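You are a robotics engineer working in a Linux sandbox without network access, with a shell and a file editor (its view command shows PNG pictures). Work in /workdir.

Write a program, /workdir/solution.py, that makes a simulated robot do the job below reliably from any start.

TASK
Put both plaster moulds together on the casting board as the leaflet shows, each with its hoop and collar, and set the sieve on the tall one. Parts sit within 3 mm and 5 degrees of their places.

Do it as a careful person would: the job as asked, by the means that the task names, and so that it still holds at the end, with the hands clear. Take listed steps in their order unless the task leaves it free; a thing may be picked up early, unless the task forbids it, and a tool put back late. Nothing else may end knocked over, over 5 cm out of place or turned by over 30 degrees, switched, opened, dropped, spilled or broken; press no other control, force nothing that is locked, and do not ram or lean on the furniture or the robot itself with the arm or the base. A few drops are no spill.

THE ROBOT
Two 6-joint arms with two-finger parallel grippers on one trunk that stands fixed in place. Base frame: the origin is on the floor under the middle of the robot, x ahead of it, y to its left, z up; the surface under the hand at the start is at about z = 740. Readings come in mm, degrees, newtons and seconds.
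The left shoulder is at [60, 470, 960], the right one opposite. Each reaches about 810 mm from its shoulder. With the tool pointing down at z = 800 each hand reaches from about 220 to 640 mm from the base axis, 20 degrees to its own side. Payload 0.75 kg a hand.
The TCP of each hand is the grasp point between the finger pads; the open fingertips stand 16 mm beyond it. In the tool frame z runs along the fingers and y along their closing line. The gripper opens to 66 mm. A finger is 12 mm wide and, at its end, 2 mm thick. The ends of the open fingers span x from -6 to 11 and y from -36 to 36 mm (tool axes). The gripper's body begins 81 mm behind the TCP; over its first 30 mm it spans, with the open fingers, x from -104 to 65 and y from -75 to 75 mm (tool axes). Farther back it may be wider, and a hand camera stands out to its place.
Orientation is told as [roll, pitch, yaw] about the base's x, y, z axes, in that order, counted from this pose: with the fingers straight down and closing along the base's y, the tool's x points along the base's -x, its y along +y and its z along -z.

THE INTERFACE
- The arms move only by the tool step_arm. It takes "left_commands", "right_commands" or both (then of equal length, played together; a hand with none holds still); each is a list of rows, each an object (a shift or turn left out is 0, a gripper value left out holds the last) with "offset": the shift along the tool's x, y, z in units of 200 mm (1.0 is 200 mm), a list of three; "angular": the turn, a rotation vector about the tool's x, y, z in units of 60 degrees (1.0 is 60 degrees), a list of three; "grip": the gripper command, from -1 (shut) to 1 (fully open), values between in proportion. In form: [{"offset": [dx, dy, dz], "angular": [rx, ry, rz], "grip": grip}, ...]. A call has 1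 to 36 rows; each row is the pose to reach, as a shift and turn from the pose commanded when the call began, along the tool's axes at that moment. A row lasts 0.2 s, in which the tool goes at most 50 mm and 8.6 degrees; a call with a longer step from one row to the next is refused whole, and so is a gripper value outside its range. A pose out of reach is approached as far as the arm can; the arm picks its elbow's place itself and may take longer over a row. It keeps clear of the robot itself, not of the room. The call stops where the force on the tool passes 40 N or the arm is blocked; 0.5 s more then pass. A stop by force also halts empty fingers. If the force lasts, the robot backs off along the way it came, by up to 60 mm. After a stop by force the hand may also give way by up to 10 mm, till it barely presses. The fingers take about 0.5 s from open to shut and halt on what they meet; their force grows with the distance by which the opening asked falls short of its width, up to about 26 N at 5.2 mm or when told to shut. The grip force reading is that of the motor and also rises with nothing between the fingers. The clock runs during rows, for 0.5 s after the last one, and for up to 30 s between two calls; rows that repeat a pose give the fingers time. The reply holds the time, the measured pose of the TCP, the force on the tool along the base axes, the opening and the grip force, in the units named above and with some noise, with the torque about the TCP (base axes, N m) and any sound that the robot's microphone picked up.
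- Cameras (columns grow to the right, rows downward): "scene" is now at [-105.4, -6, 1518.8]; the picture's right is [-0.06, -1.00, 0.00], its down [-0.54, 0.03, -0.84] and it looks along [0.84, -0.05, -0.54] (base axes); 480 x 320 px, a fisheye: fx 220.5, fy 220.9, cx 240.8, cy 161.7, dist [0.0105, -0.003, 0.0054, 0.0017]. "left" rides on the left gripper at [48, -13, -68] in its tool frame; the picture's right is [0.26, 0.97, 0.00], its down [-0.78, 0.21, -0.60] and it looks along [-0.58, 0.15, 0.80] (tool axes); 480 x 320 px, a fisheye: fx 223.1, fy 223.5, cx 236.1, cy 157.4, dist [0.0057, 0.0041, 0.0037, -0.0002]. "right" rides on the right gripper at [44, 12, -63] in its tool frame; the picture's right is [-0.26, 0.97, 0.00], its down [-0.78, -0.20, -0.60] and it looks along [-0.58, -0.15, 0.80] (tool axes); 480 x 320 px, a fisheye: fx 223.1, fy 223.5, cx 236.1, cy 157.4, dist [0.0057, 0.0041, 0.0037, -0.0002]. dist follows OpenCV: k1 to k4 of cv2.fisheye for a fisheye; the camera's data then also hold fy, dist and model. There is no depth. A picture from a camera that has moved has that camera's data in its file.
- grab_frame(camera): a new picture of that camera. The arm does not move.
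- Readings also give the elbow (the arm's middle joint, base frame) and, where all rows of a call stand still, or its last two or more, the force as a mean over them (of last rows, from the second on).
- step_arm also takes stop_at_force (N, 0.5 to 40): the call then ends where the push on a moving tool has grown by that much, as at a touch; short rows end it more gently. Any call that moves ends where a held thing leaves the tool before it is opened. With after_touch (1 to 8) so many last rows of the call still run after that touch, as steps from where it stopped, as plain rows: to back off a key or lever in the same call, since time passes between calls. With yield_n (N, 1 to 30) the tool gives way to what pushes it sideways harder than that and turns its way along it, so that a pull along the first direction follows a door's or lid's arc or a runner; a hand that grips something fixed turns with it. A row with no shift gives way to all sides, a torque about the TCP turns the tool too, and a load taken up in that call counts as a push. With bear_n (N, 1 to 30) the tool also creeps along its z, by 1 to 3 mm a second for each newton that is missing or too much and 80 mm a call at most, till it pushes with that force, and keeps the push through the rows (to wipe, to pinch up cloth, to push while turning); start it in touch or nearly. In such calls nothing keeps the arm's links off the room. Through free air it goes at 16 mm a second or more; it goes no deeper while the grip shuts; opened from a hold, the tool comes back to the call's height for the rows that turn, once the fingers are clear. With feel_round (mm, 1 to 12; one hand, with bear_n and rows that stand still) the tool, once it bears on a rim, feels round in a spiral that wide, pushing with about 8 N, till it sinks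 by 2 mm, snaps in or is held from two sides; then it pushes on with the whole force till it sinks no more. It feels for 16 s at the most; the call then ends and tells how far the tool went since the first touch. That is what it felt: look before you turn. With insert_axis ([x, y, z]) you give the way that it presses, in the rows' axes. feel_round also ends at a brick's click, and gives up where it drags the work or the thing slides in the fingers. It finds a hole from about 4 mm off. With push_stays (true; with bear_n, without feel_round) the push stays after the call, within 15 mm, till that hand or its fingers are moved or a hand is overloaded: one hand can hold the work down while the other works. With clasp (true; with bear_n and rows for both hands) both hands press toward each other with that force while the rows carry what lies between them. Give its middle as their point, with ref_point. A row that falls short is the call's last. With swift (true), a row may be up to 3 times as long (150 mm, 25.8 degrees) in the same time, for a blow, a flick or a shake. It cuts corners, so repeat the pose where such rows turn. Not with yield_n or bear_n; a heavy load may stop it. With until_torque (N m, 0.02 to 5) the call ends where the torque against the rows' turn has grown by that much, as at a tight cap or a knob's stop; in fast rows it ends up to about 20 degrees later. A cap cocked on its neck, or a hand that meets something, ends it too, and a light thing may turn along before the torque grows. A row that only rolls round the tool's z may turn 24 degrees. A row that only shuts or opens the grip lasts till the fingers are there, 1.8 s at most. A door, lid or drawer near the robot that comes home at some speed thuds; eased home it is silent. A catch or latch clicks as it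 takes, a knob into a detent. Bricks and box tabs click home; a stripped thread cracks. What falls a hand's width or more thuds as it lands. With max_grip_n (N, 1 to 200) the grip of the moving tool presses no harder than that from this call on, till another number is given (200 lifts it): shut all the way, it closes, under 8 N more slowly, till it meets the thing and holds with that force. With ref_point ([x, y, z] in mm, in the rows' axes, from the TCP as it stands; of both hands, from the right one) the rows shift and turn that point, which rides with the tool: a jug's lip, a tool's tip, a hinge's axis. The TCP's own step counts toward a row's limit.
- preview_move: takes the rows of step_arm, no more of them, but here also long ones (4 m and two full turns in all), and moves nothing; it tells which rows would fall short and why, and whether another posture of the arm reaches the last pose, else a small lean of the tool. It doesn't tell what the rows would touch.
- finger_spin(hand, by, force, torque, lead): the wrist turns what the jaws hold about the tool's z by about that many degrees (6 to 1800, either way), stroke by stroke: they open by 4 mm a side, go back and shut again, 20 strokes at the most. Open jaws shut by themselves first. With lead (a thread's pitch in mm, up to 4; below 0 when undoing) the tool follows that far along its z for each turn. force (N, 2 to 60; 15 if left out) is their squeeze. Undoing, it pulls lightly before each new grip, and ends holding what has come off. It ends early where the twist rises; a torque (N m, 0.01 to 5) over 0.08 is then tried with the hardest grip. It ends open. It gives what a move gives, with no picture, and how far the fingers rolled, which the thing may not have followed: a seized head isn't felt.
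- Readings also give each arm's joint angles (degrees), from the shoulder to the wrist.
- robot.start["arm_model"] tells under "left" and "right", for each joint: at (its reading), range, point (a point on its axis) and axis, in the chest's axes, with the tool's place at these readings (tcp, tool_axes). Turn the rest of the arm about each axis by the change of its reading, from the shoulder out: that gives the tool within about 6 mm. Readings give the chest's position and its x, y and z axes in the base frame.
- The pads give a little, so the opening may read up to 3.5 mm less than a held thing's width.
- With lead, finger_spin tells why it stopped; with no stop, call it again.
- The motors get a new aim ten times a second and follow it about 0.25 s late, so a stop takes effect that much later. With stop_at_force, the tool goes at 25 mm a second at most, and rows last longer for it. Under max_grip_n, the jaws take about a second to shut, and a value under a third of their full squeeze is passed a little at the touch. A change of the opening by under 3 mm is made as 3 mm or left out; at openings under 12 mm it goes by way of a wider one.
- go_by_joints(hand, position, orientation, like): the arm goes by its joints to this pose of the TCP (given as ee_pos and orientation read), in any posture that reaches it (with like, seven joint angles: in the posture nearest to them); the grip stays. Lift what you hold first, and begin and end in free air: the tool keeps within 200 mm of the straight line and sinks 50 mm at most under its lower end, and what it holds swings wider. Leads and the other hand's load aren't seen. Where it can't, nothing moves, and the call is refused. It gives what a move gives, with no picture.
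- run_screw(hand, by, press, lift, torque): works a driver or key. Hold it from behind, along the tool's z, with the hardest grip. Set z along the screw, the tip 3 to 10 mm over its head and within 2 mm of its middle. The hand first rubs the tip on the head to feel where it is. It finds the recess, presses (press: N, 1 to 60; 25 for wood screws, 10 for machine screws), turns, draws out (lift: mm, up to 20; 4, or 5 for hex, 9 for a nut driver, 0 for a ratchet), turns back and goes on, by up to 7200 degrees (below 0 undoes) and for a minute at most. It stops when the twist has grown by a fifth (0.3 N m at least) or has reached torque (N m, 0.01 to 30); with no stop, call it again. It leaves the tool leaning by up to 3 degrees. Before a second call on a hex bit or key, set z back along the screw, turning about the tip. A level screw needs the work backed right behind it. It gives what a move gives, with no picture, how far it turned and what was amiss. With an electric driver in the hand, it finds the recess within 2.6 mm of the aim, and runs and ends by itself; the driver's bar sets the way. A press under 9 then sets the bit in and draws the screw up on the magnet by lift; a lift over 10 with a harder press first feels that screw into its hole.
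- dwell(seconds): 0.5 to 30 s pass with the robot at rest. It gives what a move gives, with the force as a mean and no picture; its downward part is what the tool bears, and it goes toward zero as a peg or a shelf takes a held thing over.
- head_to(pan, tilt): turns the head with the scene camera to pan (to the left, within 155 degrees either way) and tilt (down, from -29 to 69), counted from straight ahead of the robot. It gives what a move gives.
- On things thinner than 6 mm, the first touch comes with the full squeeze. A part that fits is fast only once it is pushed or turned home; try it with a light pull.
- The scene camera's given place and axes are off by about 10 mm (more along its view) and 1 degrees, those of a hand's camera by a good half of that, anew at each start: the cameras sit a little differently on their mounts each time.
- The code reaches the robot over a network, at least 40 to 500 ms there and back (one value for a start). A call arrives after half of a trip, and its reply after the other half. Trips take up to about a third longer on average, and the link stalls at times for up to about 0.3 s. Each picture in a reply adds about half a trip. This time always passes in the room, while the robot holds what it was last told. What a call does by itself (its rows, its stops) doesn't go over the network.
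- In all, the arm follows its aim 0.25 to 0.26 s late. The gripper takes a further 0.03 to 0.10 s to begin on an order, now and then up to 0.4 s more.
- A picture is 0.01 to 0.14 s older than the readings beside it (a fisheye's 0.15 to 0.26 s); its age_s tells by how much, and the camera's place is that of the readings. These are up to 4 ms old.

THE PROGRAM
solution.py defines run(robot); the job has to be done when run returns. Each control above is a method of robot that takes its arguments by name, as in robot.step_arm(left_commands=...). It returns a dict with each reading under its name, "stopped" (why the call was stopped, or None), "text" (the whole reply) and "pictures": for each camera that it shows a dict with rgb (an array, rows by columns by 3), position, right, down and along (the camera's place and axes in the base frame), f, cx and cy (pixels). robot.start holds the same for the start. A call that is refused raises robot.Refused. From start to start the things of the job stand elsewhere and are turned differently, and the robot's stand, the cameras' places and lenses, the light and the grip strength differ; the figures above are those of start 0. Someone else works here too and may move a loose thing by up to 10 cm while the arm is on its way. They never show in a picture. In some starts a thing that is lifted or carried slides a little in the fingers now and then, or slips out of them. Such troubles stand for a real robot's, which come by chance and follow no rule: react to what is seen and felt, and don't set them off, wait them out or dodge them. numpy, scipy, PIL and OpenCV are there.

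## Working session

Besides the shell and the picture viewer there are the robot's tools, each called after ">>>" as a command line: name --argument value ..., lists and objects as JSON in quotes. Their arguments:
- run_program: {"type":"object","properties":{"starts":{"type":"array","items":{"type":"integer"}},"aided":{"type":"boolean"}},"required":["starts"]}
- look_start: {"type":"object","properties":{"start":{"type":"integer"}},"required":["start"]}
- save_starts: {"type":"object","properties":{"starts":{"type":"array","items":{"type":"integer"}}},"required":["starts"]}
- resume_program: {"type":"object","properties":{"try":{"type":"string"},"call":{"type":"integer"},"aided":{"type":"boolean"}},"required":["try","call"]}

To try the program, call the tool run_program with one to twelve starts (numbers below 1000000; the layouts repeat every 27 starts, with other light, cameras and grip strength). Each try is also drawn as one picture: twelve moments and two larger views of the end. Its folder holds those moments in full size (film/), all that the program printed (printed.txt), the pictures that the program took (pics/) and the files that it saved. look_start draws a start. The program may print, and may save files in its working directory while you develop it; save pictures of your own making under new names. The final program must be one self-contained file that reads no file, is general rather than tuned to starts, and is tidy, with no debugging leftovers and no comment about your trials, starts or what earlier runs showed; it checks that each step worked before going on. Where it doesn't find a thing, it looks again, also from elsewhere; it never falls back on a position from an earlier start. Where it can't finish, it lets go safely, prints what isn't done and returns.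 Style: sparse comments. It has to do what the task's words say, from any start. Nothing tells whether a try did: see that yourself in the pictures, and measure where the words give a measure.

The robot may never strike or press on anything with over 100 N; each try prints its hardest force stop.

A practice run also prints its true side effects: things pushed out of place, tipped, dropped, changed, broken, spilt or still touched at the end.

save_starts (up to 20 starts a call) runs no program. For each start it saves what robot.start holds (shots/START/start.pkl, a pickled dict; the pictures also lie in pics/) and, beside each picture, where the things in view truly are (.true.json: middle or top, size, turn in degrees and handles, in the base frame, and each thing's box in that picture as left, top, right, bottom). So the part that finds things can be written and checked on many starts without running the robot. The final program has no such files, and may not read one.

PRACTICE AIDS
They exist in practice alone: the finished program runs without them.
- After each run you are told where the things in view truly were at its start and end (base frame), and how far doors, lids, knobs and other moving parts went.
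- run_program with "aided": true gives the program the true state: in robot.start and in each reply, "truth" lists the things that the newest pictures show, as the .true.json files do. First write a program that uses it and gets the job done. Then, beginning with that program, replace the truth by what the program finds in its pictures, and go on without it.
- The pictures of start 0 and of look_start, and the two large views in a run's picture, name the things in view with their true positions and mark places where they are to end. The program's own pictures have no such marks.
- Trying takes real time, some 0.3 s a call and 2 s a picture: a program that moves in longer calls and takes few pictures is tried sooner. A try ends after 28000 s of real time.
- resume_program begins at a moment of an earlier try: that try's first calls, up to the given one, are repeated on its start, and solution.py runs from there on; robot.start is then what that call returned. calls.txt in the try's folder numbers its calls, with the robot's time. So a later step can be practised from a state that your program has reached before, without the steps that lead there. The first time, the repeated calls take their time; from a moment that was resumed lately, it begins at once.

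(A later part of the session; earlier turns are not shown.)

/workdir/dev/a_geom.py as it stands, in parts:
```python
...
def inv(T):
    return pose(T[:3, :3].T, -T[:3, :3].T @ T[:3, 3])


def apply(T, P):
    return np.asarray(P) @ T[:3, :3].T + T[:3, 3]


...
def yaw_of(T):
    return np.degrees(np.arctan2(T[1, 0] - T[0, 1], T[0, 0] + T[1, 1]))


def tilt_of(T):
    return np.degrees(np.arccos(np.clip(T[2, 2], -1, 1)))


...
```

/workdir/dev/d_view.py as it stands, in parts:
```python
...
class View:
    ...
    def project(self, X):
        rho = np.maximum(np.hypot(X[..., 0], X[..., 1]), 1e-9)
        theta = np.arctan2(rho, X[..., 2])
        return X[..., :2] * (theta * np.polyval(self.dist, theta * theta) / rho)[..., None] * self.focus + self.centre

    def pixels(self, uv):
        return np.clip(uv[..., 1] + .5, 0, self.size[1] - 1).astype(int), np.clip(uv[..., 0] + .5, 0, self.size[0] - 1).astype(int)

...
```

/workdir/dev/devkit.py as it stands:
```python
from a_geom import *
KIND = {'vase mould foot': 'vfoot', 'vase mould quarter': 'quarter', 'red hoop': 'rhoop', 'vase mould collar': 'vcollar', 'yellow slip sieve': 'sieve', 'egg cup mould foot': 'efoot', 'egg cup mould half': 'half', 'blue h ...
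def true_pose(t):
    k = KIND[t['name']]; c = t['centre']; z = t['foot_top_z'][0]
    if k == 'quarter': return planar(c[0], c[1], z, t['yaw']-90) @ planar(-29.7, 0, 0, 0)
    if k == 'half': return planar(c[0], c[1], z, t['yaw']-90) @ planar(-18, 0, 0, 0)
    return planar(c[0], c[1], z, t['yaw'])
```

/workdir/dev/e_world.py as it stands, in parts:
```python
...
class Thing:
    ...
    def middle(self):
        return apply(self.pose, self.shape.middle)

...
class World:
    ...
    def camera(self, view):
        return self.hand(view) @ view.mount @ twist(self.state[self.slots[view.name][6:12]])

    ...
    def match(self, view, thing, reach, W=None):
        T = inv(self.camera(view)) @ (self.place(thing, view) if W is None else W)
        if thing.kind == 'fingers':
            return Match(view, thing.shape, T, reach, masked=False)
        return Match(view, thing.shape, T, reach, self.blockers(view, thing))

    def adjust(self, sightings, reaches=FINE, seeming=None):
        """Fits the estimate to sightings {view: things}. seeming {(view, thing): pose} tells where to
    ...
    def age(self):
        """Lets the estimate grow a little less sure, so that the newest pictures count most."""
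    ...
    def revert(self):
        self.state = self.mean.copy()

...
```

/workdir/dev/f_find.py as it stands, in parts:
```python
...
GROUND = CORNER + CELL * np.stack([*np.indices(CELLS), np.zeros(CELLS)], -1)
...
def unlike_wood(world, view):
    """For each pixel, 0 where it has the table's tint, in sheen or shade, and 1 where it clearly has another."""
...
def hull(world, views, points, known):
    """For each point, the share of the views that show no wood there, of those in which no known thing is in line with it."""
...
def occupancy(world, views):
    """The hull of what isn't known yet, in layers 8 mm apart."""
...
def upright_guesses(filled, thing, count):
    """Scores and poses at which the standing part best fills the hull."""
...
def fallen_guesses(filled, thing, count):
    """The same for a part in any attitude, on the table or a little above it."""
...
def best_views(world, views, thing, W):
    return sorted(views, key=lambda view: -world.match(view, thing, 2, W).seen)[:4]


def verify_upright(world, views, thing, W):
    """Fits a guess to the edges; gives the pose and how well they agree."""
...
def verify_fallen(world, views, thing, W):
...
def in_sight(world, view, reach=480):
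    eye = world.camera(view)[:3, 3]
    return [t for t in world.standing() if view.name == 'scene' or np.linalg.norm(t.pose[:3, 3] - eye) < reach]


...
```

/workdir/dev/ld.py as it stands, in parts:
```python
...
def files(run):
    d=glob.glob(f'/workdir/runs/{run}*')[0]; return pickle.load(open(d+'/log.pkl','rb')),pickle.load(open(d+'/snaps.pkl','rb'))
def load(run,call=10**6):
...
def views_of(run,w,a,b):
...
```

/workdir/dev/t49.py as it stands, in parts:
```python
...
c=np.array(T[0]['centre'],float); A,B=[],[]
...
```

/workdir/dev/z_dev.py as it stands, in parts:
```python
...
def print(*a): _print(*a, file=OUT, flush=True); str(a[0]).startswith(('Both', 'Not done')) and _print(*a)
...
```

>>> run_program --starts '[55,56,58,59,60,62,63,67,68,71,75,79]' --aided true

```text
start 55: the program ran to its end; ended at 1921 s after 1044 calls; force stops 0; side effects: none; picture: runs/027_start55/film.png
truly, at the start (base frame, mm): vase mould foot middle [605.0, 331.0, 756.0], turned -13.0 degrees; vase mould quarter middle [407.0, 127.0, 790.0], turned -32.0 degrees; vase mould quarter middle [468.0, 568.0, 790.0], turned 160.0 degrees; vase mould quarter middle [420.0, 287.0, 790.0], turned 31.0 degrees; vase mould quarter middle [637.0, 96.0, 790.0], turned -126.0 degrees; red hoop middle [625.0, 530.0, 748.0], turned 60.0 degrees; vase mould collar middle [414.0, 430.0, 755.0], turned 66.0 degrees; yellow slip sieve middle [523.0, -384.0, 757.0], turned 118.0 degrees; egg cup mould foot middle [449.0, -216.0, 756.0], turned 45.0 degrees; egg cup mould half middle [428.0, -396.0, 770.0], turned -151.0 degrees; egg cup mould half middle [338.0, -163.0, 770.0], turned -78.0 degrees; blue hoop middle [681.0, -356.0, 748.0], turned -78.0 degrees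; egg cup mould collar middle [357.0, 40.0, 752.0], turned -154.0 degrees
truly, at the end (base frame, mm): vase mould foot middle [525.0, 119.0, 772.0], turned 0.0 degrees; vase mould quarter middle [526.0, 89.0, 822.0], turned 0.0 degrees; vase mould quarter middle [526.0, 149.0, 822.0], turned -180.0 degrees; vase mould quarter middle [556.0, 118.0, 822.0], turned 90.0 degrees; vase mould quarter middle [496.0, 119.0, 822.0], turned -90.0 degrees; red hoop middle [526.0, 118.0, 838.0], turned -90.0 degrees; vase mould collar middle [526.0, 119.0, 880.0], turned -32.0 degrees; yellow slip sieve middle [526.0, 118.0, 906.0], turned 90.0 degrees; egg cup mould foot middle [524.0, -30.0, 772.0], turned -90.0 degrees; egg cup mould half middle [542.0, -30.0, 802.0], turned 90.0 degrees; egg cup mould half middle [506.0, -30.0, 802.0], turned -90.0 degrees; blue hoop middle [523.0, -30.0, 810.0], turned -90.0 degrees; egg cup mould collar middle [524.0, -29.0, 837.0], turned -169.0 degrees
Both moulds are together, with the sieve on the tall one.

start 56: the program ran to its end; ended at 1412 s after 651 calls; force stops 0; side effects: none; picture: runs/027_start56/film.png
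truly, at the start (base frame, mm): vase mould foot middle [563.0, 298.0, 756.0], turned -23.0 degrees; vase mould quarter middle [372.0, 483.0, 790.0], turned -152.0 degrees; vase mould quarter middle [297.0, 274.0, 790.0], turned -121.0 degrees; vase mould quarter middle [363.0, 74.0, 790.0], turned -158.0 degrees; vase mould quarter middle [288.0, 178.0, 790.0], turned -75.0 degrees; red hoop middle [595.0, 476.0, 748.0], turned -47.0 degrees; vase mould collar middle [404.0, 314.0, 755.0], turned -170.0 degrees; yellow slip sieve middle [610.0, -147.0, 757.0], turned -45.0 degrees; egg cup mould foot middle [574.0, -282.0, 756.0], turned 164.0 degrees; egg cup mould half middle [578.0, 86.0, 770.0], turned -61.0 degrees; egg cup mould half middle [292.0, -366.0, 770.0], turned -17.0 degrees; blue hoop middle [572.0, -451.0, 748.0], turned 75.0 degrees; egg cup mould collar middle [353.0, -201.0, 752.0], turned -27.0 degrees
truly, at the end (base frame, mm): vase mould foot middle [475.0, 120.0, 772.0], turned 0.0 degrees; vase mould quarter middle [474.0, 149.0, 822.0], turned -180.0 degrees; vase mould quarter middle [445.0, 119.0, 822.0], turned -89.0 degrees; vase mould quarter middle [506.0, 120.0, 822.0], turned 90.0 degrees; vase mould quarter middle [475.0, 89.0, 822.0], turned 1.0 degrees; red hoop middle [476.0, 119.0, 838.0], turned -90.0 degrees; vase mould collar middle [475.0, 119.0, 880.0], turned 175.0 degrees; yellow slip sieve middle [475.0, 119.0, 906.0], turned 105.0 degrees; egg cup mould foot middle [475.0, -30.0, 772.0], turned -90.0 degrees; egg cup mould half middle [457.0, -31.0, 802.0], turned -90.0 degrees; blue hoop middle [475.0, -31.0, 810.0], turned 90.0 degrees; egg cup mould collar middle [475.0, -32.0, 837.0], turned 49.0 degrees
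Both moulds are together, with the sieve on the tall one.

start 58: the program ran to its end; ended at 1864 s after 833 calls; force stops 0; side effects: none; picture: runs/027_start58/film.png
truly, at the start (base frame, mm): vase mould foot middle [611.0, 233.0, 756.0], turned 171.0 degrees; vase mould quarter middle [469.0, 411.0, 790.0], turned 135.0 degrees; vase mould quarter middle [377.0, 430.0, 790.0], turned 152.0 degrees; vase mould quarter middle [370.0, -161.0, 790.0], turned 86.0 degrees; vase mould quarter middle [376.0, 37.0, 790.0], turned -26.0 degrees; red hoop middle [635.0, 430.0, 748.0], turned -46.0 degrees; vase mould collar middle [418.0, 204.0, 755.0], turned 70.0 degrees; yellow slip sieve middle [364.0, -440.0, 757.0], turned -148.0 degrees; egg cup mould foot middle [619.0, -332.0, 756.0], turned -70.0 degrees; egg cup mould half middle [437.0, -286.0, 770.0], turned -47.0 degrees; egg cup mould half middle [335.0, -263.0, 770.0], turned 92.0 degrees; blue hoop middle [680.0, -497.0, 748.0], turned -159.0 degrees; egg cup mould collar middle [508.0, -377.0, 752.0], turned 169.0 degrees
truly, at the end (base frame, mm): vase mould foot middle [524.0, 20.0, 772.0], turned -180.0 degrees; vase mould quarter middle [524.0, -11.0, 822.0], turned 0.0 degrees; vase mould quarter middle [525.0, 50.0, 822.0], turned 180.0 degrees; vase mould quarter middle [555.0, 19.0, 822.0], turned 90.0 degrees; vase mould quarter middle [494.0, 19.0, 822.0], turned -89.0 degrees; red hoop middle [524.0, 20.0, 838.0], turned -90.0 degrees; vase mould collar middle [525.0, 21.0, 880.0], turned 0.0 degrees; yellow slip sieve middle [524.0, 21.0, 906.0], turned -13.0 degrees; egg cup mould foot middle [525.0, -129.0, 772.0], turned -90.0 degrees; egg cup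 mould half middle [506.0, -129.0, 802.0], turned -91.0 degrees; blue hoop middle [524.0, -128.0, 810.0], turned -90.0 degrees; egg cup mould collar middle [524.0, -129.0, 837.0], turned -161.0 degrees
Both moulds are together, with the sieve on the tall one.

start 59: the program ran to its end; ended at 1510 s after 832 calls; force stops 0; side effects: none; picture: runs/027_start59/film.png
truly, at the start (base frame, mm): vase mould foot middle [648.0, 292.0, 756.0], turned -69.0 degrees; vase mould quarter middle [494.0, 474.0, 790.0], turned -107.0 degrees; vase mould quarter middle [484.0, 227.0, 790.0], turned 89.0 degrees; vase mould quarter middle [430.0, 94.0, 790.0], turned -62.0 degrees; vase mould quarter middle [399.0, 231.0, 790.0], turned -58.0 degrees; red hoop middle [622.0, 511.0, 748.0], turned -129.0 degrees; vase mould collar middle [442.0, 341.0, 755.0], turned -24.0 degrees; yellow slip sieve middle [437.0, -429.0, 757.0], turned 145.0 degrees; egg cup mould foot middle [666.0, -240.0, 756.0], turned -161.0 degrees; egg cup mould half middle [427.0, -42.0, 770.0], turned -95.0 degrees; egg cup mould half middle [459.0, -329.0, 770.0], turned 143.0 degrees; blue hoop middle [675.0, -409.0, 748.0], turned -60.0 degrees; egg cup mould collar middle [462.0, -226.0, 752.0], turned 138.0 degrees
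truly, at the end (base frame, mm): vase mould foot middle [576.0, 69.0, 772.0], turned -90.0 degrees; vase mould quarter middle [546.0, 69.0, 822.0], turned -90.0 degrees; vase mould quarter middle [576.0, 39.0, 822.0], turned -1.0 degrees; vase mould quarter middle [575.0, 99.0, 822.0], turned 180.0 degrees; red hoop middle [577.0, 69.0, 838.0], turned 90.0 degrees; vase mould collar middle [576.0, 70.0, 880.0], turned 21.0 degrees; yellow slip sieve middle [576.0, 69.0, 906.0], turned 41.0 degrees; egg cup mould foot middle [576.0, -79.0, 772.0], turned -90.0 degrees; egg cup mould half middle [558.0, -80.0, 802.0], turned -90.0 degrees; egg cup mould half middle [594.0, -80.0, 802.0], turned 90.0 degrees; blue hoop middle [575.0, -80.0, 810.0], turned -90.0 degrees; egg cup mould collar middle [576.0, -81.0, 837.0], turned -146.0 degrees
Both moulds are together, with the sieve on the tall one.

start 60: the program ran to its end; ended at 1557 s after 873 calls; force stops 0; side effects: none; picture: runs/027_start60/film.png
truly, at the start (base frame, mm): vase mould foot middle [649.0, 299.0, 756.0], turned -92.0 degrees; vase mould quarter middle [441.0, 329.0, 790.0], turned 150.0 degrees; vase mould quarter middle [346.0, 415.0, 790.0], turned 112.0 degrees; vase mould quarter middle [346.0, 320.0, 790.0], turned -72.0 degrees; vase mould quarter middle [362.0, 68.0, 790.0], turned -42.0 degrees; red hoop middle [539.0, 531.0, 748.0], turned -21.0 degrees; vase mould collar middle [351.0, 205.0, 755.0], turned -81.0 degrees; yellow slip sieve middle [394.0, -369.0, 757.0], turned 80.0 degrees; egg cup mould foot middle [572.0, -267.0, 756.0], turned -164.0 degrees; egg cup mould half middle [362.0, -86.0, 770.0], turned -85.0 degrees; egg cup mould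 half middle [389.0, -220.0, 770.0], turned -94.0 degrees; blue hoop middle [648.0, -401.0, 748.0], turned 179.0 degrees; egg cup mould collar middle [622.0, -161.0, 752.0], turned 88.0 degrees
truly, at the end (base frame, mm): vase mould foot middle [475.0, 69.0, 772.0], turned -90.0 degrees; vase mould quarter middle [505.0, 69.0, 822.0], turned 90.0 degrees; vase mould quarter middle [476.0, 39.0, 822.0], turned 1.0 degrees; vase mould quarter middle [445.0, 68.0, 822.0], turned -89.0 degrees; vase mould quarter middle [475.0, 99.0, 822.0], turned -180.0 degrees; red hoop middle [475.0, 69.0, 838.0], turned -90.0 degrees; vase mould collar middle [475.0, 70.0, 880.0], turned -125.0 degrees; yellow slip sieve middle [476.0, 70.0, 906.0], turned 35.0 degrees; egg cup mould foot middle [476.0, -79.0, 772.0], turned -90.0 degrees; egg cup mould half middle [458.0, -80.0, 802.0], turned -90.0 degrees; egg cup mould half middle [494.0, -80.0, 802.0], turned 90.0 degrees; blue hoop middle [476.0, -79.0, 810.0], turned 90.0 degrees; egg cup mould collar middle [476.0, -80.0, 837.0], turned 102.0 degrees
Both moulds are together, with the sieve on the tall one.

start 62: the program ran to its end; ended at 312 s after 171 calls; force stops 0; side effects: none; picture: runs/027_start62/film.png
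truly, at the start (base frame, mm): vase mould foot middle [664.0, 309.0, 756.0], turned 156.0 degrees; vase mould quarter middle [530.0, 444.0, 790.0], turned 176.0 degrees; vase mould quarter middle [455.0, 503.0, 790.0], turned 9.0 degrees; vase mould quarter middle [432.0, 331.0, 790.0], turned -87.0 degrees; vase mould quarter middle [431.0, 15.0, 790.0], turned -172.0 degrees; red hoop middle [721.0, 482.0, 748.0], turned 159.0 degrees; vase mould collar middle [518.0, 289.0, 755.0], turned -179.0 degrees; yellow slip sieve middle [515.0, -200.0, 757.0], turned -55.0 degrees; egg cup mould foot middle [646.0, -201.0, 756.0], turned -138.0 degrees; egg cup mould half middle [416.0, -131.0, 770.0], turned 4.0 degrees; egg cup mould half middle [515.0, -292.0, 770.0], turned 168.0 degrees; blue hoop middle [512.0, -460.0, 748.0], turned -51.0 degrees; egg cup mould collar middle [675.0, -344.0, 752.0], turned 82.0 degrees
truly, at the end (base frame, mm): vase mould foot middle [579.0, 120.0, 777.0], turned 178.0 degrees; vase mould quarter middle [530.0, 444.0, 790.0], turned 176.0 degrees; vase mould quarter middle [455.0, 503.0, 790.0], turned 9.0 degrees; vase mould quarter middle [432.0, 331.0, 790.0], turned -87.0 degrees; vase mould quarter middle [431.0, 15.0, 790.0], turned -172.0 degrees; red hoop middle [721.0, 482.0, 748.0], turned 159.0 degrees; vase mould collar middle [518.0, 289.0, 755.0], turned -179.0 degrees; yellow slip sieve middle [515.0, -200.0, 757.0], turned -55.0 degrees; egg cup mould foot middle [646.0, -201.0, 756.0], turned -138.0 degrees; egg cup mould half middle [416.0, -131.0, 770.0], turned 4.0 degrees; egg cup mould half middle [515.0, -292.0, 770.0], turned 168.0 degrees; blue hoop middle [512.0, -460.0, 748.0], turned -51.0 degrees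; egg cup mould collar middle [675.0, -344.0, 752.0], turned 82.0 degrees
Not done: vase foot, egg cup foot, egg cup half, egg cup half, vase quarter, vase quarter, vase quarter, vase quarter, blue hoop, red hoop, egg cup collar, vase collar, sieve

start 63: the program ran to its end; ended at 1333 s after 518 calls; force stops 0; side effects: none; picture: runs/027_start63/film.png
truly, at the start (base frame, mm): vase mould foot middle [561.0, 273.0, 756.0], turned -7.0 degrees; vase mould quarter middle [432.0, 294.0, 790.0], turned 86.0 degrees; vase mould quarter middle [444.0, 533.0, 790.0], turned 39.0 degrees; vase mould quarter middle [354.0, 91.0, 790.0], turned 157.0 degrees; vase mould quarter middle [322.0, 190.0, 790.0], turned 62.0 degrees; red hoop middle [630.0, 418.0, 748.0], turned -3.0 degrees; vase mould collar middle [353.0, 407.0, 755.0], turned 104.0 degrees; yellow slip sieve middle [351.0, -329.0, 757.0], turned 178.0 degrees; egg cup mould foot middle [542.0, -223.0, 756.0], turned 136.0 degrees; egg cup mould half middle [614.0, 149.0, 770.0], turned 47.0 degrees; egg cup mould half middle [303.0, -37.0, 770.0], turned -74.0 degrees; blue hoop middle [698.0, -376.0, 748.0], turned -112.0 degrees; egg cup mould collar middle [339.0, -199.0, 752.0], turned -82.0 degrees; leaflet middle [775.0, -16.0, 873.0], turned -92.0 degrees
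truly, at the end (base frame, mm): vase mould foot middle [475.0, 120.0, 772.0], turned 0.0 degrees; vase mould quarter middle [432.0, 294.0, 790.0], turned 86.0 degrees; vase mould quarter middle [444.0, 533.0, 790.0], turned 39.0 degrees; vase mould quarter middle [354.0, 91.0, 790.0], turned 157.0 degrees; vase mould quarter middle [322.0, 190.0, 790.0], turned 62.0 degrees; red hoop middle [630.0, 418.0, 748.0], turned -3.0 degrees; vase mould collar middle [353.0, 407.0, 755.0], turned 104.0 degrees; yellow slip sieve middle [351.0, -329.0, 757.0], turned 178.0 degrees; egg cup mould foot middle [548.0, -276.0, 756.0], turned 135.0 degrees; egg cup mould half middle [614.0, 149.0, 770.0], turned 47.0 degrees; egg cup mould half middle [303.0, -37.0, 770.0], turned -74.0 degrees; blue hoop middle [698.0, -376.0, 748.0], turned -112.0 degrees; egg cup mould collar middle [339.0, -199.0, 752.0], turned -82.0 degrees
Not done: egg cup foot, egg cup half, egg cup half, vase quarter, vase quarter, vase quarter, vase quarter, blue hoop, red hoop, egg cup collar, vase collar, sieve

start 67: the program ran to its end; ended at 1374 s after 675 calls; force stops 0; side effects: none; picture: runs/027_start67/film.png
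truly, at the start (base frame, mm): vase mould foot middle [604.0, 265.0, 756.0], turned -94.0 degrees; vase mould quarter middle [445.0, 407.0, 790.0], turned 88.0 degrees; vase mould quarter middle [488.0, 488.0, 790.0], turned 15.0 degrees; vase mould quarter middle [359.0, 196.0, 790.0], turned -97.0 degrees; vase mould quarter middle [321.0, -67.0, 790.0], turned -27.0 degrees; red hoop middle [709.0, 426.0, 748.0], turned 150.0 degrees; vase mould collar middle [465.0, 255.0, 755.0], turned -99.0 degrees; yellow slip sieve middle [341.0, -328.0, 757.0], turned -8.0 degrees; egg cup mould foot middle [700.0, -291.0, 756.0], turned 19.0 degrees; egg cup mould half middle [513.0, -323.0, 770.0], turned 22.0 degrees; egg cup mould half middle [393.0, -196.0, 770.0], turned 81.0 degrees; blue hoop middle [633.0, -497.0, 748.0], turned -120.0 degrees; egg cup mould collar middle [489.0, -219.0, 752.0], turned 111.0 degrees
truly, at the end (base frame, mm): vase mould foot middle [525.0, 70.0, 772.0], turned -90.0 degrees; vase mould quarter middle [555.0, 69.0, 822.0], turned 90.0 degrees; vase mould quarter middle [524.0, 100.0, 822.0], turned 180.0 degrees; vase mould quarter middle [494.0, 70.0, 822.0], turned -90.0 degrees; vase mould quarter middle [525.0, 39.0, 822.0], turned 0.0 degrees; red hoop middle [525.0, 69.0, 838.0], turned 90.0 degrees; vase mould collar middle [524.0, 69.0, 880.0], turned -160.0 degrees; yellow slip sieve middle [524.0, 69.0, 906.0], turned -82.0 degrees; egg cup mould foot middle [525.0, -80.0, 772.0], turned 90.0 degrees; egg cup mould half middle [543.0, -80.0, 802.0], turned 91.0 degrees; egg cup mould half middle [507.0, -81.0, 802.0], turned -89.0 degrees; blue hoop middle [526.0, -81.0, 810.0], turned -90.0 degrees; egg cup mould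 collar middle [526.0, -80.0, 837.0], turned 156.0 degrees
Both moulds are together, with the sieve on the tall one.

start 68: the program ran to its end; ended at 374 s after 185 calls; force stops 0; side effects: none; picture: runs/027_start68/film.png
truly, at the start (base frame, mm): vase mould foot middle [640.0, 331.0, 756.0], turned 8.0 degrees; vase mould quarter middle [474.0, 519.0, 790.0], turned -175.0 degrees; vase mould quarter middle [463.0, 446.0, 790.0], turned -39.0 degrees; vase mould quarter middle [419.0, 29.0, 790.0], turned 90.0 degrees; vase mould quarter middle [459.0, 176.0, 790.0], turned -154.0 degrees; red hoop middle [690.0, 535.0, 748.0], turned 5.0 degrees; vase mould collar middle [428.0, 307.0, 755.0], turned -51.0 degrees; yellow slip sieve middle [413.0, -321.0, 757.0], turned 56.0 degrees; egg cup mould foot middle [654.0, -184.0, 756.0], turned -95.0 degrees; egg cup mould half middle [413.0, -83.0, 770.0], turned 42.0 degrees; egg cup mould half middle [554.0, -340.0, 770.0], turned -72.0 degrees; blue hoop middle [678.0, -415.0, 748.0], turned -167.0 degrees; egg cup mould collar middle [520.0, -196.0, 752.0], turned 15.0 degrees
truly, at the end (base frame, mm): vase mould foot middle [574.0, 120.0, 772.0], turned 0.0 degrees; vase mould quarter middle [474.0, 519.0, 790.0], turned -175.0 degrees; vase mould quarter middle [463.0, 446.0, 790.0], turned -39.0 degrees; vase mould quarter middle [419.0, 29.0, 790.0], turned 90.0 degrees; vase mould quarter middle [459.0, 176.0, 790.0], turned -154.0 degrees; red hoop middle [690.0, 535.0, 748.0], turned 5.0 degrees; vase mould collar middle [428.0, 307.0, 755.0], turned -51.0 degrees; yellow slip sieve middle [413.0, -321.0, 757.0], turned 56.0 degrees; egg cup mould foot middle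 [575.0, -30.0, 772.0], turned -90.0 degrees; egg cup mould half middle [679.0, -47.0, 763.0], turned 105.0 degrees; egg cup mould half middle [554.0, -340.0, 770.0], turned -72.0 degrees; blue hoop middle [678.0, -415.0, 748.0], turned -167.0 degrees; egg cup mould collar middle [520.0, -196.0, 752.0], turned 15.0 degrees
Not done: egg cup foot, egg cup half, egg cup half, vase quarter, vase quarter, vase quarter, vase quarter, blue hoop, red hoop, egg cup collar, vase collar, sieve

start 71: the program ran to its end; ended at 1573 s after 573 calls; force stops 0; side effects: none; picture: runs/027_start71/film.png
truly, at the start (base frame, mm): vase mould foot middle [671.0, 205.0, 756.0], turned -91.0 degrees; vase mould quarter middle [505.0, 328.0, 790.0], turned 138.0 degrees; vase mould quarter middle [394.0, 302.0, 790.0], turned 113.0 degrees; vase mould quarter middle [408.0, -36.0, 790.0], turned 10.0 degrees; vase mould quarter middle [376.0, 108.0, 790.0], turned 132.0 degrees; red hoop middle [737.0, 408.0, 748.0], turned -60.0 degrees; vase mould collar middle [539.0, 178.0, 755.0], turned 3.0 degrees; yellow slip sieve middle [540.0, -517.0, 757.0], turned -35.0 degrees; egg cup mould foot middle [678.0, -294.0, 756.0], turned -9.0 degrees; egg cup mould half middle [454.0, -367.0, 770.0], turned -152.0 degrees; egg cup mould half middle [541.0, -419.0, 770.0], turned 83.0 degrees; blue hoop middle [715.0, -433.0, 748.0], turned 1.0 degrees; egg cup mould collar middle [453.0, -266.0, 752.0], turned -112.0 degrees
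truly, at the end (base frame, mm): vase mould foot middle [576.0, 19.0, 772.0], turned -90.0 degrees; vase mould quarter middle [505.0, 328.0, 790.0], turned 138.0 degrees; vase mould quarter middle [394.0, 302.0, 790.0], turned 113.0 degrees; vase mould quarter middle [408.0, -36.0, 790.0], turned 10.0 degrees; vase mould quarter middle [376.0, 108.0, 790.0], turned 132.0 degrees; red hoop middle [737.0, 408.0, 748.0], turned -60.0 degrees; vase mould collar middle [539.0, 178.0, 755.0], turned 3.0 degrees; yellow slip sieve middle [540.0, -517.0, 757.0], turned -35.0 degrees; egg cup mould foot middle [678.0, -294.0, 756.0], turned -9.0 degrees; egg cup mould half middle [454.0, -367.0, 770.0], turned -152.0 degrees; egg cup mould half middle [541.0, -419.0, 770.0], turned 83.0 degrees; blue hoop middle [398.0, -171.0, 748.0], turned -30.0 degrees; egg cup mould collar middle [453.0, -266.0, 752.0], turned -112.0 degrees
Not done: egg cup foot, egg cup half, egg cup half, vase quarter, vase quarter, vase quarter, vase quarter, blue hoop, red hoop, egg cup collar, vase collar, sieve

start 75: the program ran to its end; ended at 1415 s after 748 calls; force stops 0; side effects: none; picture: runs/027_start75/film.png
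truly, at the start (base frame, mm): vase mould foot middle [554.0, 274.0, 756.0], turned -74.0 degrees; vase mould quarter middle [418.0, 479.0, 790.0], turned -113.0 degrees; vase mould quarter middle [343.0, 426.0, 790.0], turned -112.0 degrees; vase mould quarter middle [377.0, -110.0, 790.0], turned -39.0 degrees; vase mould quarter middle [349.0, 158.0, 790.0], turned -158.0 degrees; red hoop middle [625.0, 503.0, 748.0], turned -35.0 degrees; vase mould collar middle [409.0, 325.0, 755.0], turned 180.0 degrees; yellow slip sieve middle [413.0, -339.0, 757.0], turned 130.0 degrees; egg cup mould foot middle [597.0, -237.0, 756.0], turned -109.0 degrees; egg cup mould half middle [367.0, -5.0, 770.0], turned -70.0 degrees; egg cup mould half middle [318.0, -289.0, 770.0], turned -141.0 degrees; blue hoop middle [563.0, -372.0, 748.0], turned -20.0 degrees; egg cup mould collar middle [419.0, -236.0, 752.0], turned 48.0 degrees
truly, at the end (base frame, mm): vase mould foot middle [524.0, 71.0, 772.0], turned -90.0 degrees; vase mould quarter middle [494.0, 71.0, 822.0], turned -90.0 degrees; vase mould quarter middle [524.0, 101.0, 822.0], turned -180.0 degrees; vase mould quarter middle [524.0, 41.0, 822.0], turned 0.0 degrees; red hoop middle [524.0, 71.0, 838.0], turned -90.0 degrees; vase mould collar middle [523.0, 71.0, 880.0], turned -120.0 degrees; yellow slip sieve middle [523.0, 71.0, 906.0], turned -44.0 degrees; egg cup mould foot middle [525.0, -81.0, 772.0], turned -90.0 degrees; egg cup mould half middle [507.0, -82.0, 802.0], turned -90.0 degrees; egg cup mould half middle [543.0, -81.0, 802.0], turned 90.0 degrees; blue hoop middle [525.0, -82.0, 810.0], turned -90.0 degrees; egg cup mould collar middle [525.0, -83.0, 837.0], turned 122.0 degrees
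Both moulds are together, with the sieve on the tall one.

start 79: the program ran to its end; ended at 1520 s after 768 calls; force stops 0; side effects: none; picture: runs/027_start79/film.png
truly, at the start (base frame, mm): vase mould foot middle [572.0, 359.0, 756.0], turned 21.0 degrees; vase mould quarter middle [454.0, 602.0, 790.0], turned 164.0 degrees; vase mould quarter middle [352.0, 314.0, 790.0], turned -29.0 degrees; vase mould quarter middle [317.0, 151.0, 790.0], turned -97.0 degrees; vase mould quarter middle [406.0, 216.0, 790.0], turned -55.0 degrees; red hoop middle [603.0, 563.0, 748.0], turned 173.0 degrees; vase mould collar middle [422.0, 455.0, 755.0], turned -63.0 degrees; yellow slip sieve middle [401.0, -118.0, 757.0], turned -16.0 degrees; egg cup mould foot middle [601.0, -152.0, 756.0], turned -176.0 degrees; egg cup mould half middle [404.0, 4.0, 770.0], turned -39.0 degrees; egg cup mould half middle [406.0, 80.0, 770.0], turned -170.0 degrees; blue hoop middle [570.0, -357.0, 748.0], turned -104.0 degrees; egg cup mould collar middle [389.0, -338.0, 752.0], turned 8.0 degrees
truly, at the end (base frame, mm): vase mould foot middle [525.0, 170.0, 772.0], turned 0.0 degrees; vase mould quarter middle [555.0, 170.0, 822.0], turned 89.0 degrees; vase mould quarter middle [524.0, 200.0, 822.0], turned -180.0 degrees; vase mould quarter middle [494.0, 170.0, 822.0], turned -90.0 degrees; vase mould quarter middle [525.0, 140.0, 822.0], turned 0.0 degrees; red hoop middle [524.0, 171.0, 838.0], turned 89.0 degrees; vase mould collar middle [524.0, 171.0, 880.0], turned -136.0 degrees; yellow slip sieve middle [524.0, 171.0, 906.0], turned -1.0 degrees; egg cup mould foot middle [524.0, 21.0, 772.0], turned -90.0 degrees; egg cup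 mould half middle [505.0, 21.0, 802.0], turned -90.0 degrees; blue hoop middle [524.0, 21.0, 810.0], turned -90.0 degrees; egg cup mould collar middle [523.0, 21.0, 837.0], turned -111.0 degrees
Both moulds are together, with the sieve on the tall one.
```

```bash
cd /workdir/dev; python3 summ.py 027 | cut -c1-1300
```

```text
== 027_start55
 <<the casting board was not found>> |179:quL35c_ |224:vfL15 |268:efR0_ |310:efR25 |350:haR25 |394:haR25 |435:quL20 |478:quL15 |517:quL10 |556:quL10 |597:bhR25_ |637:bhR25 |684:rhL10 x x x x <<the rhoop does not go in>> <<found no spot to set the rhoop down>> <<found no spot to set the rhoop down>>_ Iqu0.0,qu0.0,qu0.0,qu0.0 |810:rhL30 |852:ecR25 |892:vcL15 |939:siR5_ |983:siL15 Ibh0.29,ec0.46 Irh0.45,si0.33 <<Both moulds are together, with the sieve on the tall one.>> END 1921s real 1312
== 027_start56
 |61:vfL5 |101:efR15 |140:haR20 |178:haL25 |222:quL10 |260:quL5 |300:quL5 |339:quL0 |379:bhR5 |423:rhL5 |471:ecR20 |511:vcL0 |549:siR30_ E[0.4, -3.5, -0.2, 0.1, -0.1, -0.1] tilt0 |591:siL5 Ibh0.08,ec0.38 Irh0.39,si0.2 <<Both moulds are together, with the sieve on the tall one.>> END 1412s real 1070
== 027_start58
 |61:vfL30 |100:efR15 |147:haR10 |186:haR5 |226:quL40 x x x x <<the quarter does not go in>>_ E[-5.3, 1.6, 0.4, -0.6, -0.3, 0.6] tilt0 Ivf0.59 |341:quL15_ |379:quR40 |419:quL35 |464:quL25 |501:quL5_ |538:quL25 |581:bhR15 |625:rhL15? E[0.3, -0.9, -2.5, -1.7, -3.6, 0.3] tilt0 Irh0.44 |682:ecR10 |722:vcL25 |765:siR35 Ibh0.19,ec0.17 Irh0.28,si0.09 <<Both moulds are together, with the sieve on the tall one.>> END 1864s real 1382
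== 027_start59
 |61:vfL30 LOSTvfoot <<the vfoot is not where it was>> SEARCH[(vfoot,(([674.,362.,756.]),0))] |129:vfL30 x x x |215:efR30 x |275:haR25 |315:haR20 |356:quL40 |394:quL30 |435:quL35 |473:quL30 |516:bhR15_ |557:bhR25? Ibh0.22 |609:rhL30 |654:ecR25 |695:vcL30 |739:siR10_ |778:siL30 Ibh0.15,ec0.52 Irh0.32,si0.35 <<Both moulds are together, with the sieve on the tall one.>> END 1510s real 1177
== 027_start60
 |61:vfL15 |107:efR10 |149:haR10 x x x x <<the half does not go in>>_ Ief0.36 |269:haR10 |311:haR5 |349:quL15 |391:quL20 |432:quL5 |474:quL5 |514:bhR25_ |554:bhR5 x |611:rhL5 |661:ecR35 |703:vcL15 LOSTvcollar <<the vcollar is not where it was>> SEARCH[(vcollar,(([412.,248.,755.]),0))] |773:vcL10 |813:siR40 Ibh0.29,ec0.29 Irh0.26,si0.44 <<Both moulds are together, with the sieve on the tall one.>> END 1557s real 1190
== 027_start62
 |61:vfL20 x x x x <<the vfoot does not go in>> <<found no spot to set the vfoot down>> <<found no spot to set the vfoot down>> <<found no spot to set the vfoot down>> <<found no spot to set the vfoot down>> <<found no spot to set the vfoot down>> <<found no spot to set the vfoot down>> <<found no spot to set the vfoot down>> <<found no spot to set the vfoot down>> <<found no spot to set the vfoot down>> <<found no spot to set the vfoot down>> <<found no spot to set the vfoot down>> <<found no spot to set the vfoot down>> <<found no spot to set the vfoot down>> <<Not done: vase foot, egg cup foot, egg cup half, egg cup half, vase quarter, vase quarter,>> END 312s real 364
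== 027_start63
 |61:vfL5 |106:efR15 LOSTefoot <<the efoot is not where it was>> SEARCH[(efoot,(([554.,-275.,748.]),179))] <<found no way to bring the egg cup foot>> SEARCH[(efoot,(([553.,-275.,748.]),180))] <<found no way to bring the egg cup foot>> SEARCH[(efoot,(([553.,-275.,748.]),179))] <<found no way to bring the egg cup foot>> SEARCH[(efoot,(([553.,-275.,748.]),179))] <<found no way to bring the egg cup foot>> SEARCH[(efoot,(([553.,-275.,748.]),180))] <<found no way to bring the egg cup foot>> SEARCH[(efoot,(([553.,-275.,748.]),179))] <<found no way to bring the egg cup foot>> SEARCH[(efoot,(([552.,-275.,748.]),180))] <<found no way to bring the egg cup foot>> <<Not done: egg cup foot, egg cup half, egg cup half, vase quarter, vase quarter, vase quart>> END 1333s real 942
== 027_start67
 |61:vfL20 |101:efR30 |142:haR15 |181:haR15? Iha0.0 |233:quL30 |273:quL25 |312:quL15 |353:quL10 |391:bhR15 |433:rhL20? E[0.2, -0.4, -2.2, -2.2, -3.7, -0.2] tilt0 Irh0.22 |487:ecR20 |533:vcL20 |573:siR10_ |612:siL20 Ibh0.26,ec0.39 Irh0.16,si0.42 <<Both moulds are together, with the sieve on the tall one.>> END 1374s real 1068
== 027_start68
 |61:vfL20 |98:efR35 |138:haR35 <<no clear way for the right hand>> <<found no spot to set the half down>> <<found no spot to set the half down>> <<found no spot to set the half down>> <<found no spot to set the half down>> <<found no spot to set the half down>> <<found no spot to set the half down>> <<found no spot to set the half down>> <<found no spot to set the half down>> <<found no spot to set the half down>> <<found no spot to set the half down>> <<found no spot to set the half down>> <<found no spot to set the half down>> <<found no spot to set the half down>> <<Not done: egg cup foot, egg cup half, egg cup half, vase quarter, vase quarter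, vase quart>> END 374s real 410
== 027_start71
 SEARCH[(efoot,False)] |118:vfL35 x <<found no way to bring the egg cup foot>> SEARCH[(efoot,False)] <<found no way to bring the egg cup foot>> SEARCH[(efoot,(([677.,-294.,747.]),180))] |298:bhR25_ <<found no way to bring the egg cup foot>> SEARCH[(efoot,(([677.,-294.,748.]),180))] <<found no way to bring the egg cup foot>> SEARCH[(efoot,(([678.,-294.,747.]),179))] <<found no way to bring the egg cup foot>> SEARCH[(efoot,(([677.,-294.,748.]),179))] <<found no way to bring the egg cup foot>> SEARCH[(efoot,(([678.,-294.,746.]),179))] <<found no way to bring the egg cup foot>> <<Not done: egg cup foot, egg cup half, egg cup half, vase quarter, vase quarter, vase quart>> END 1573s real 1043
== 027_start75
 |61:vfL20 LOSTvfoot <<the vfoot is not where it was>> SEARCH[(vfoot,(([622.,278.,755.]),0))] |130:vfL20 |173:efR15 |213:haR15 |259:haR15 |301:quL25 |340:quL30 |378:quL20 |418:quL15 |460:bhR5 |511:rhL15 |556:ecR20 |601:vcL20 |643:siR10_ |683:siL20 Ibh0.22,ec0.52 Irh0.14,si0.27 <<Both moulds are together, with the sieve on the tall one.>> END 1414s real 1066
== 027_start79
 |61:vfL5 |104:efR20_ |142:efR30 |184:haL25 |226:haL20 |272:quL10 |318:quL5 |360:quL0? E[1.3, 1.0, 4.2, 0.7, -1.1, 2.0] tilt0 Iqu0.0 |412:quL5 |453:bhR30 |498:rhL5 x x? Irh0.31 |589:ecR10_ |630:ecL25 |671:vcL15 |709:siL30 Ibh0.13,ec0.56 Irh0.32,si0.33 <<Both moulds are together, with the sieve on the tall one.>> END 1520s real 1214
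```

```bash
cd /workdir/dev; export OMP_NUM_THREADS=1 OPENBLAS_NUM_THREADS=1; cat t49.py; cat > t53.py <<'E'
from ld import *
import f_find
run,call=sys.argv[1],int(sys.argv[2])
L,S=files(run); k1=next(k for k,_ in S if k>call); w,places,s,k=load(run,call); V=views_of(run,w,k,k1)[-17:]
w.age(); w.adjust({v:in_sight(w,v) for v in V}); w.revert(); miss=[t for t in w.parts if not t.known]; print(k,k1,[t.kind for t in miss])
T=[x for _,_,rep in L['log'][k:k1] for x in rep.get('truth') or []]
for t in miss:
    filled=occupancy(w,V)
    for score,W in upright_guesses(filled,t,3):
        W2,a=verify_upright(w,V,t,W); print('up',round(float(score),2),apply(W,t.shape.middle),round(yaw_of(W)),'->',apply(W2,t.shape.middle),round(yaw_of(W2)),round(a,2))
    for score,W in fallen_guesses(filled,t,3):
        W2,a=verify_fallen(w,V,t,W); print('fa',round(float(score),2),apply(W,t.shape.middle),round(tilt_of(W)),'->',apply(W2,t.shape.middle),round(tilt_of(W2)),round(yaw_of(W2)),round(a,2))
    x=[x for x in T if KIND.get(x['name'])==t.kind][-1]; W=true_pose(x); print(x['centre'],x['yaw'])
    W2,a=verify_upright(w,V,t,W); print('true',apply(W2,t.shape.middle),round(yaw_of(W2)),a)
    ims=[]
    for v in best_views(w,V,t,W2):
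        m=w.match(v,t,2,W2); uv=m.spots-m.offsets[:,None]*m.normals; c=np.clip(uv.mean(0).astype(int),[70,70],[410,250]); 
        raw=cv2.resize(v.rgb[c[1]-70:c[1]+70,c[0]-70:c[0]+70].astype(np.uint8),None,fx=2.5,fy=2.5,interpolation=cv2.INTER_CUBIC); im=raw.copy()
        for u in (uv-c+70.5)*2.5: cv2.circle(im,tuple(u.astype(int).tolist()),1,(0,255,0),-1)
        ul=cv2.resize((255*unlike_wood(w,v)[c[1]-70:c[1]+70,c[0]-70:c[0]+70]).astype(np.uint8),None,fx=2.5,fy=2.5)
        ims.append(np.vstack([raw,im,np.dstack([ul]*3)]))
    cv2.imwrite('/workdir/tmp/a.png',np.hstack(ims)[...,::-1])
E
python3 t53.py 027_start63 125; cp ../tmp/a.png ../tmp/b.png; python3 t53.py 027_start71 62
```

```text
from ld import *
import f_find
DBG=[]
for nm in ('verify_upright','verify_fallen'):
    def mk(_v,nm):
        def verify(world,views,thing,W):
            r=_v(world,views,thing,W); DBG.append((nm[7],thing.kind,apply(W,thing.shape.middle).round(),round(tilt_of(W)),apply(r[0],thing.shape.middle).round(),round(float(r[1]),2),round(tilt_of(r[0])))); return r
        return verify
    setattr(f_find,nm,mk(getattr(f_find,nm),nm))
run=sys.argv[1]; L,S=files(run); print([k for k,_ in S]); call=int(sys.argv[2])
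k1=next(k for k,_ in S if k>call); w,places,s,k=load(run,call); V=views_of(run,w,k,k1)[-17:]; print(k,k1,len(V),[(t.kind) for t in w.parts if not t.known],[(a,b[:3,3]) for a,b in s['hints']])
w.age(); w.adjust({v:in_sight(w,v) for v in V}); w.revert(); miss=[t for t in w.parts if not t.known]
T=[t for v in V for t in L['log'][v.k][2].get('truth',[]) if t['name'] in KIND and t['tilt']>20][-1:]; print(T)
F=occupancy(w,V); t0=time.time(); find(w,V,s['hints']); print(time.time()-t0)
for d in DBG[:20]: print(d)
print([(t.kind,t.known and t.middle) for t in miss])
c=np.array(T[0]['centre'],float); A,B=[],[]
def sc(v):
    uv=v.project(apply(inv(w.camera(v)),c)); return np.linalg.norm(w.camera(v)[:3,3]-c)+999*(not v.clear[v.pixels(uv)])
for v in sorted(V,key=sc)[:7]:
    uv=tuple(v.project(apply(inv(w.camera(v)),c)).tolist()); a=np.clip(255*(v.rgb/255)**.7,0,255).astype(np.uint8)[...,::-1].copy()
    A.append(cv2.resize(cv2.getRectSubPix(a,(130,130),uv),None,fx=1.6,fy=1.6))
    for t in miss:
        if t.known:
            m=w.match(v,t,2)
            for u in m.spots-m.offsets[:,None]*m.normals: a[int(u[1]+.5),int(u[0]+.5)]=(0,255,0)
    B.append(cv2.resize(cv2.getRectSubPix(a,(130,130),uv),None,fx=1.6,fy=1.6))
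cv2.imwrite('/workdir/tmp/a.png',np.vstack([np.hstack(A),np.hstack(B),cv2.resize(np.hstack([np.dstack([F[...,:4].mean(2),F[...,4:8].mean(2),w.field*.3])[::-1,::-1]*255]*1+[np.zeros((180,380,3))]).astype(np.uint8),(np.hstack(A).shape[1],340))]))
117 176 ['efoot']
up 0.57 [ 552.  -276.   755.9] 135 -> [ 554.3 -275.4  755.8] 136 0.58
fa 0.6 [ 552.  -276.   755.9] 180 -> [ 554.4 -275.4  747.6] 179 -130 0.67
fa 0.59 [ 556.  -276.   755.9] 0 -> [ 554.2 -275.4  755.8] 0 -44 0.58
fa 0.56 [ 548.  -268.   755.9] 0 -> [ 552.6 -275.6  755.1] 6 -120 0.35
fa 0.54 [ 568.  -284.   755.9] 0 -> [ 554.3 -274.5  751.4] 5 44 0.33
fa 0.54 [ 560.  -284.   755.9] 180 -> [ 567.3 -276.4  746.5] 179 -69 0.4
fa 0.5 [ 552.  -268.   770.9] 0 -> [ 553.9 -274.9  756.9] 8 -106 0.29
fa 0.5 [ 564.  -276.   755.9] 180 -> [ 567.5 -280.9  745.6] 169 -135 0.2
fa 0.47 [ 544.  -264.   755.9] 180 -> [ 552.2 -266.4  751. ] 155 30 0.3
fa 0.47 [ 544.  -272.   770.9] 0 -> [ 553.7 -274.7  756.9] 6 -19 0.29
fa 0.46 [ 564.  -296.   768.1] 18 -> [ 551.  -282.9  766.5] 12 32 0.21
fa 0.44 [ 536.  -280.   775.2] 18 -> [ 549.3 -271.9  764.3] 9 51 0.25
fa 0.43 [ 536.  -264.   783.1] 18 -> [ 549.5 -270.1  770.2] 6 -46 0.27
[548.0, -276.0, 756.0] 135.0
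true [ 554.3 -275.4  755.8] 136 0.5790329167716821
61 118 ['efoot']
fa 0.6 [776.   28.  804.5] 90 -> [789.   23.1 804.6] 86 167 0.34
fa 0.58 [764.  24. 807.] 90 -> [763.9  19.  794.9] 107 161 0.3
fa 0.58 [776.  36. 798.] 90 -> [790.4  32.3 798.2] 100 100 0.36
fa 0.58 [776. -92. 807.] 90 -> [ 775.9 -105.4  807.3] 72 -20 0.34
fa 0.57 [764.  -80.  800.7] 72 -> [754.5 -87.1 806. ] 56 87 0.34
fa 0.56 [764.  44. 798.] 90 -> [774.7  51.  788.2] 108 -94 0.38
fa 0.56 [760.   52.  809.3] 72 -> [756.4  39.4 802.5] 54 10 0.33
fa 0.55 [776.  -80.  807.2] 90 -> [770.  -86.9 802.9] 74 54 0.33
fa 0.54 [764.   36.  807.2] 90 -> [754.8  26.5 805.4] 106 -144 0.31
fa 0.53 [776.   20.  807.2] 90 -> [764.2  18.4 810.6] 74 37 0.38
fa 0.53 [ 768. -100.  798.] 90 -> [ 759.6 -100.7  805.8] 101 -85 0.32
fa 0.53 [776.   48.  822.2] 90 -> [770.6  44.9 816.6] 78 135 0.32
[678.0, -294.0, 756.0] -9.0
true [ 676.8 -294.1  755.6] -9 0.5799683490377585
```

View /workdir/tmp/a.png

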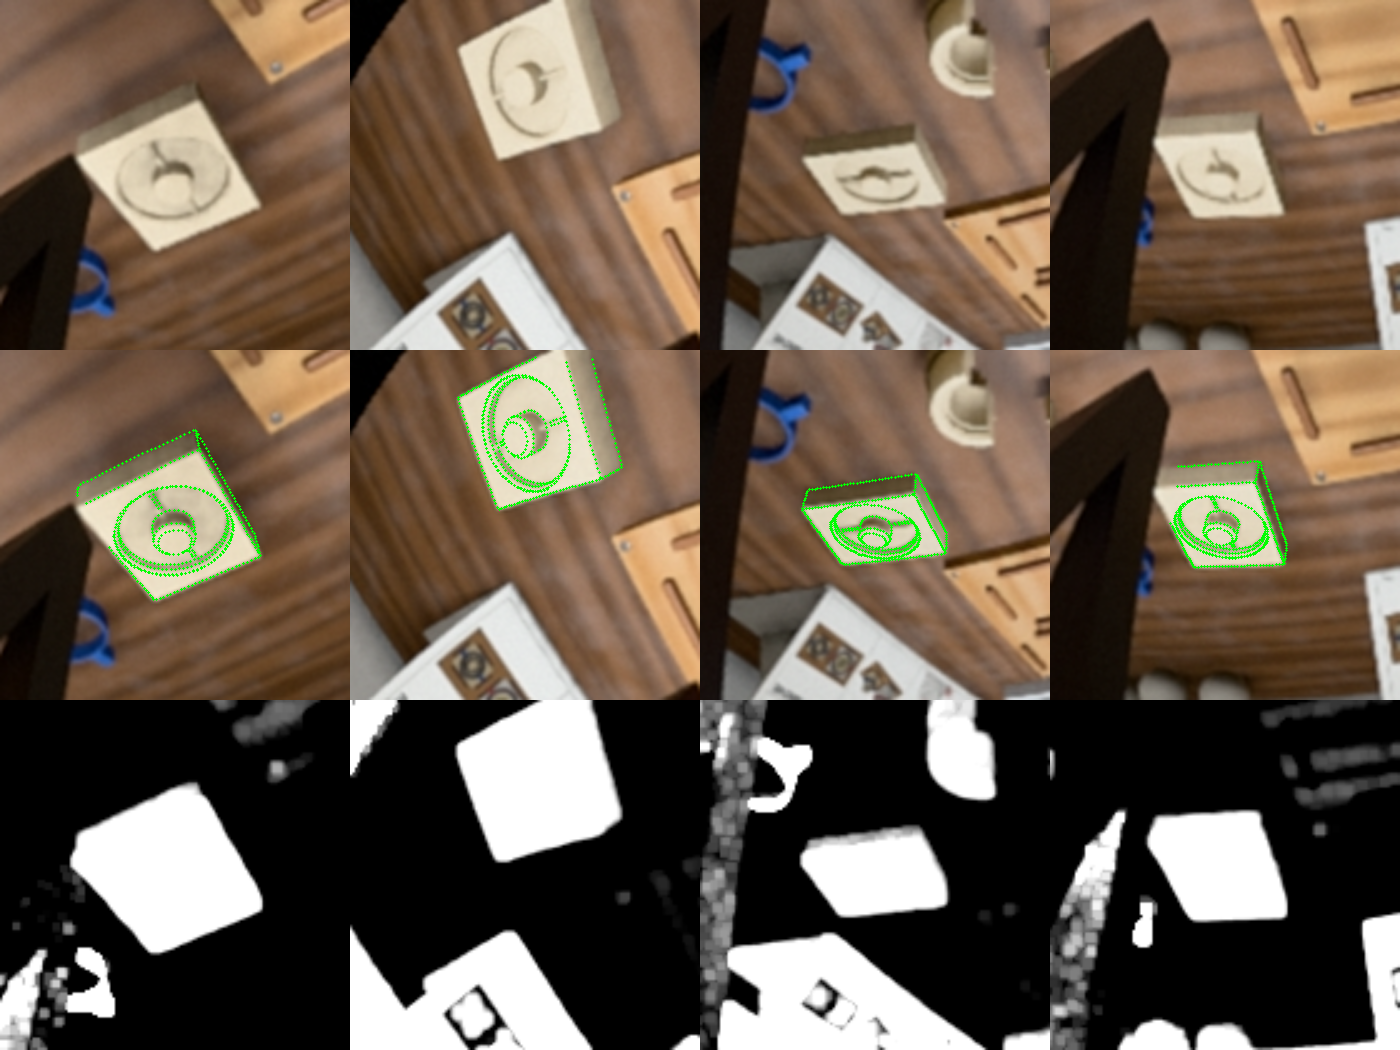

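```bash
cd /workdir/dev; export OMP_NUM_THREADS=1 OPENBLAS_NUM_THREADS=1; cat > t54.py <<'E'
from ld import *
run,call=sys.argv[1],int(sys.argv[2])
L,S=files(run); k1=next(k for k,_ in S if k>call); w,places,s,k=load(run,call); V=views_of(run,w,k,k1)[-17:]; w.field=s['field']; print(w.field is None)
known=[t for t in w.parts if t.known]
h=hull(w,V,GROUND[:,:,None]+[(0,0,10),(0,0,30)],known); F=occupancy(w,V)
ims=[h[...,0],h[...,1],F[...,1],F[...,4]]
cv2.imwrite('/workdir/tmp/a.png',np.vstack([np.hstack([cv2.resize((255*a[::-1,::-1]).astype(np.uint8),None,fx=2,fy=2) for a in ims[i:i+2]]) for i in (0,2)]))
c=np.array([677,-294,750.]); print([(v.name[0],bool(v.clear[v.pixels(v.project(apply(inv(w.camera(v)),c)))]),round(float(unlike_wood(w,v)[v.pixels(v.project(apply(inv(w.camera(v)),c)))]),2)) for v in V]); print([(t.kind,t.middle.round()) for t in known])
E
python3 t54.py 027_start71 62
```

```text
True
[('s', True, 1.0), ('l', False, 0.0), ('l', True, 1.0), ('l', True, 1.0), ('l', False, 1.0), ('l', False, 1.0), ('l', False, 0.97), ('l', False, 1.0), ('l', True, 1.0), ('r', True, 1.0), ('r', True, 1.0), ('r', False, 0.0), ('r', True, 1.0), ('r', True, 1.0), ('r', False, 0.0), ('r', False, 0.0), ('r', True, 1.0)]
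[('vfoot', array([669., 204., 756.])), ('half', array([ 454., -369.,  770.])), ('half', array([ 541., -420.,  770.])), ('quarter', array([407., -38., 793.])), ('quarter', array([375., 107., 793.])), ('quarter', array([502., 328., 794.])), ('quarter', array([392., 300., 794.])), ('bhoop', array([ 715., -433.,  747.])), ('rhoop', array([734., 408., 747.])), ('ecollar', array([ 453., -267.,  752.])), ('vcollar', array([537., 177., 755.])), ('sieve', array([ 541., -518.,  756.]))]
```

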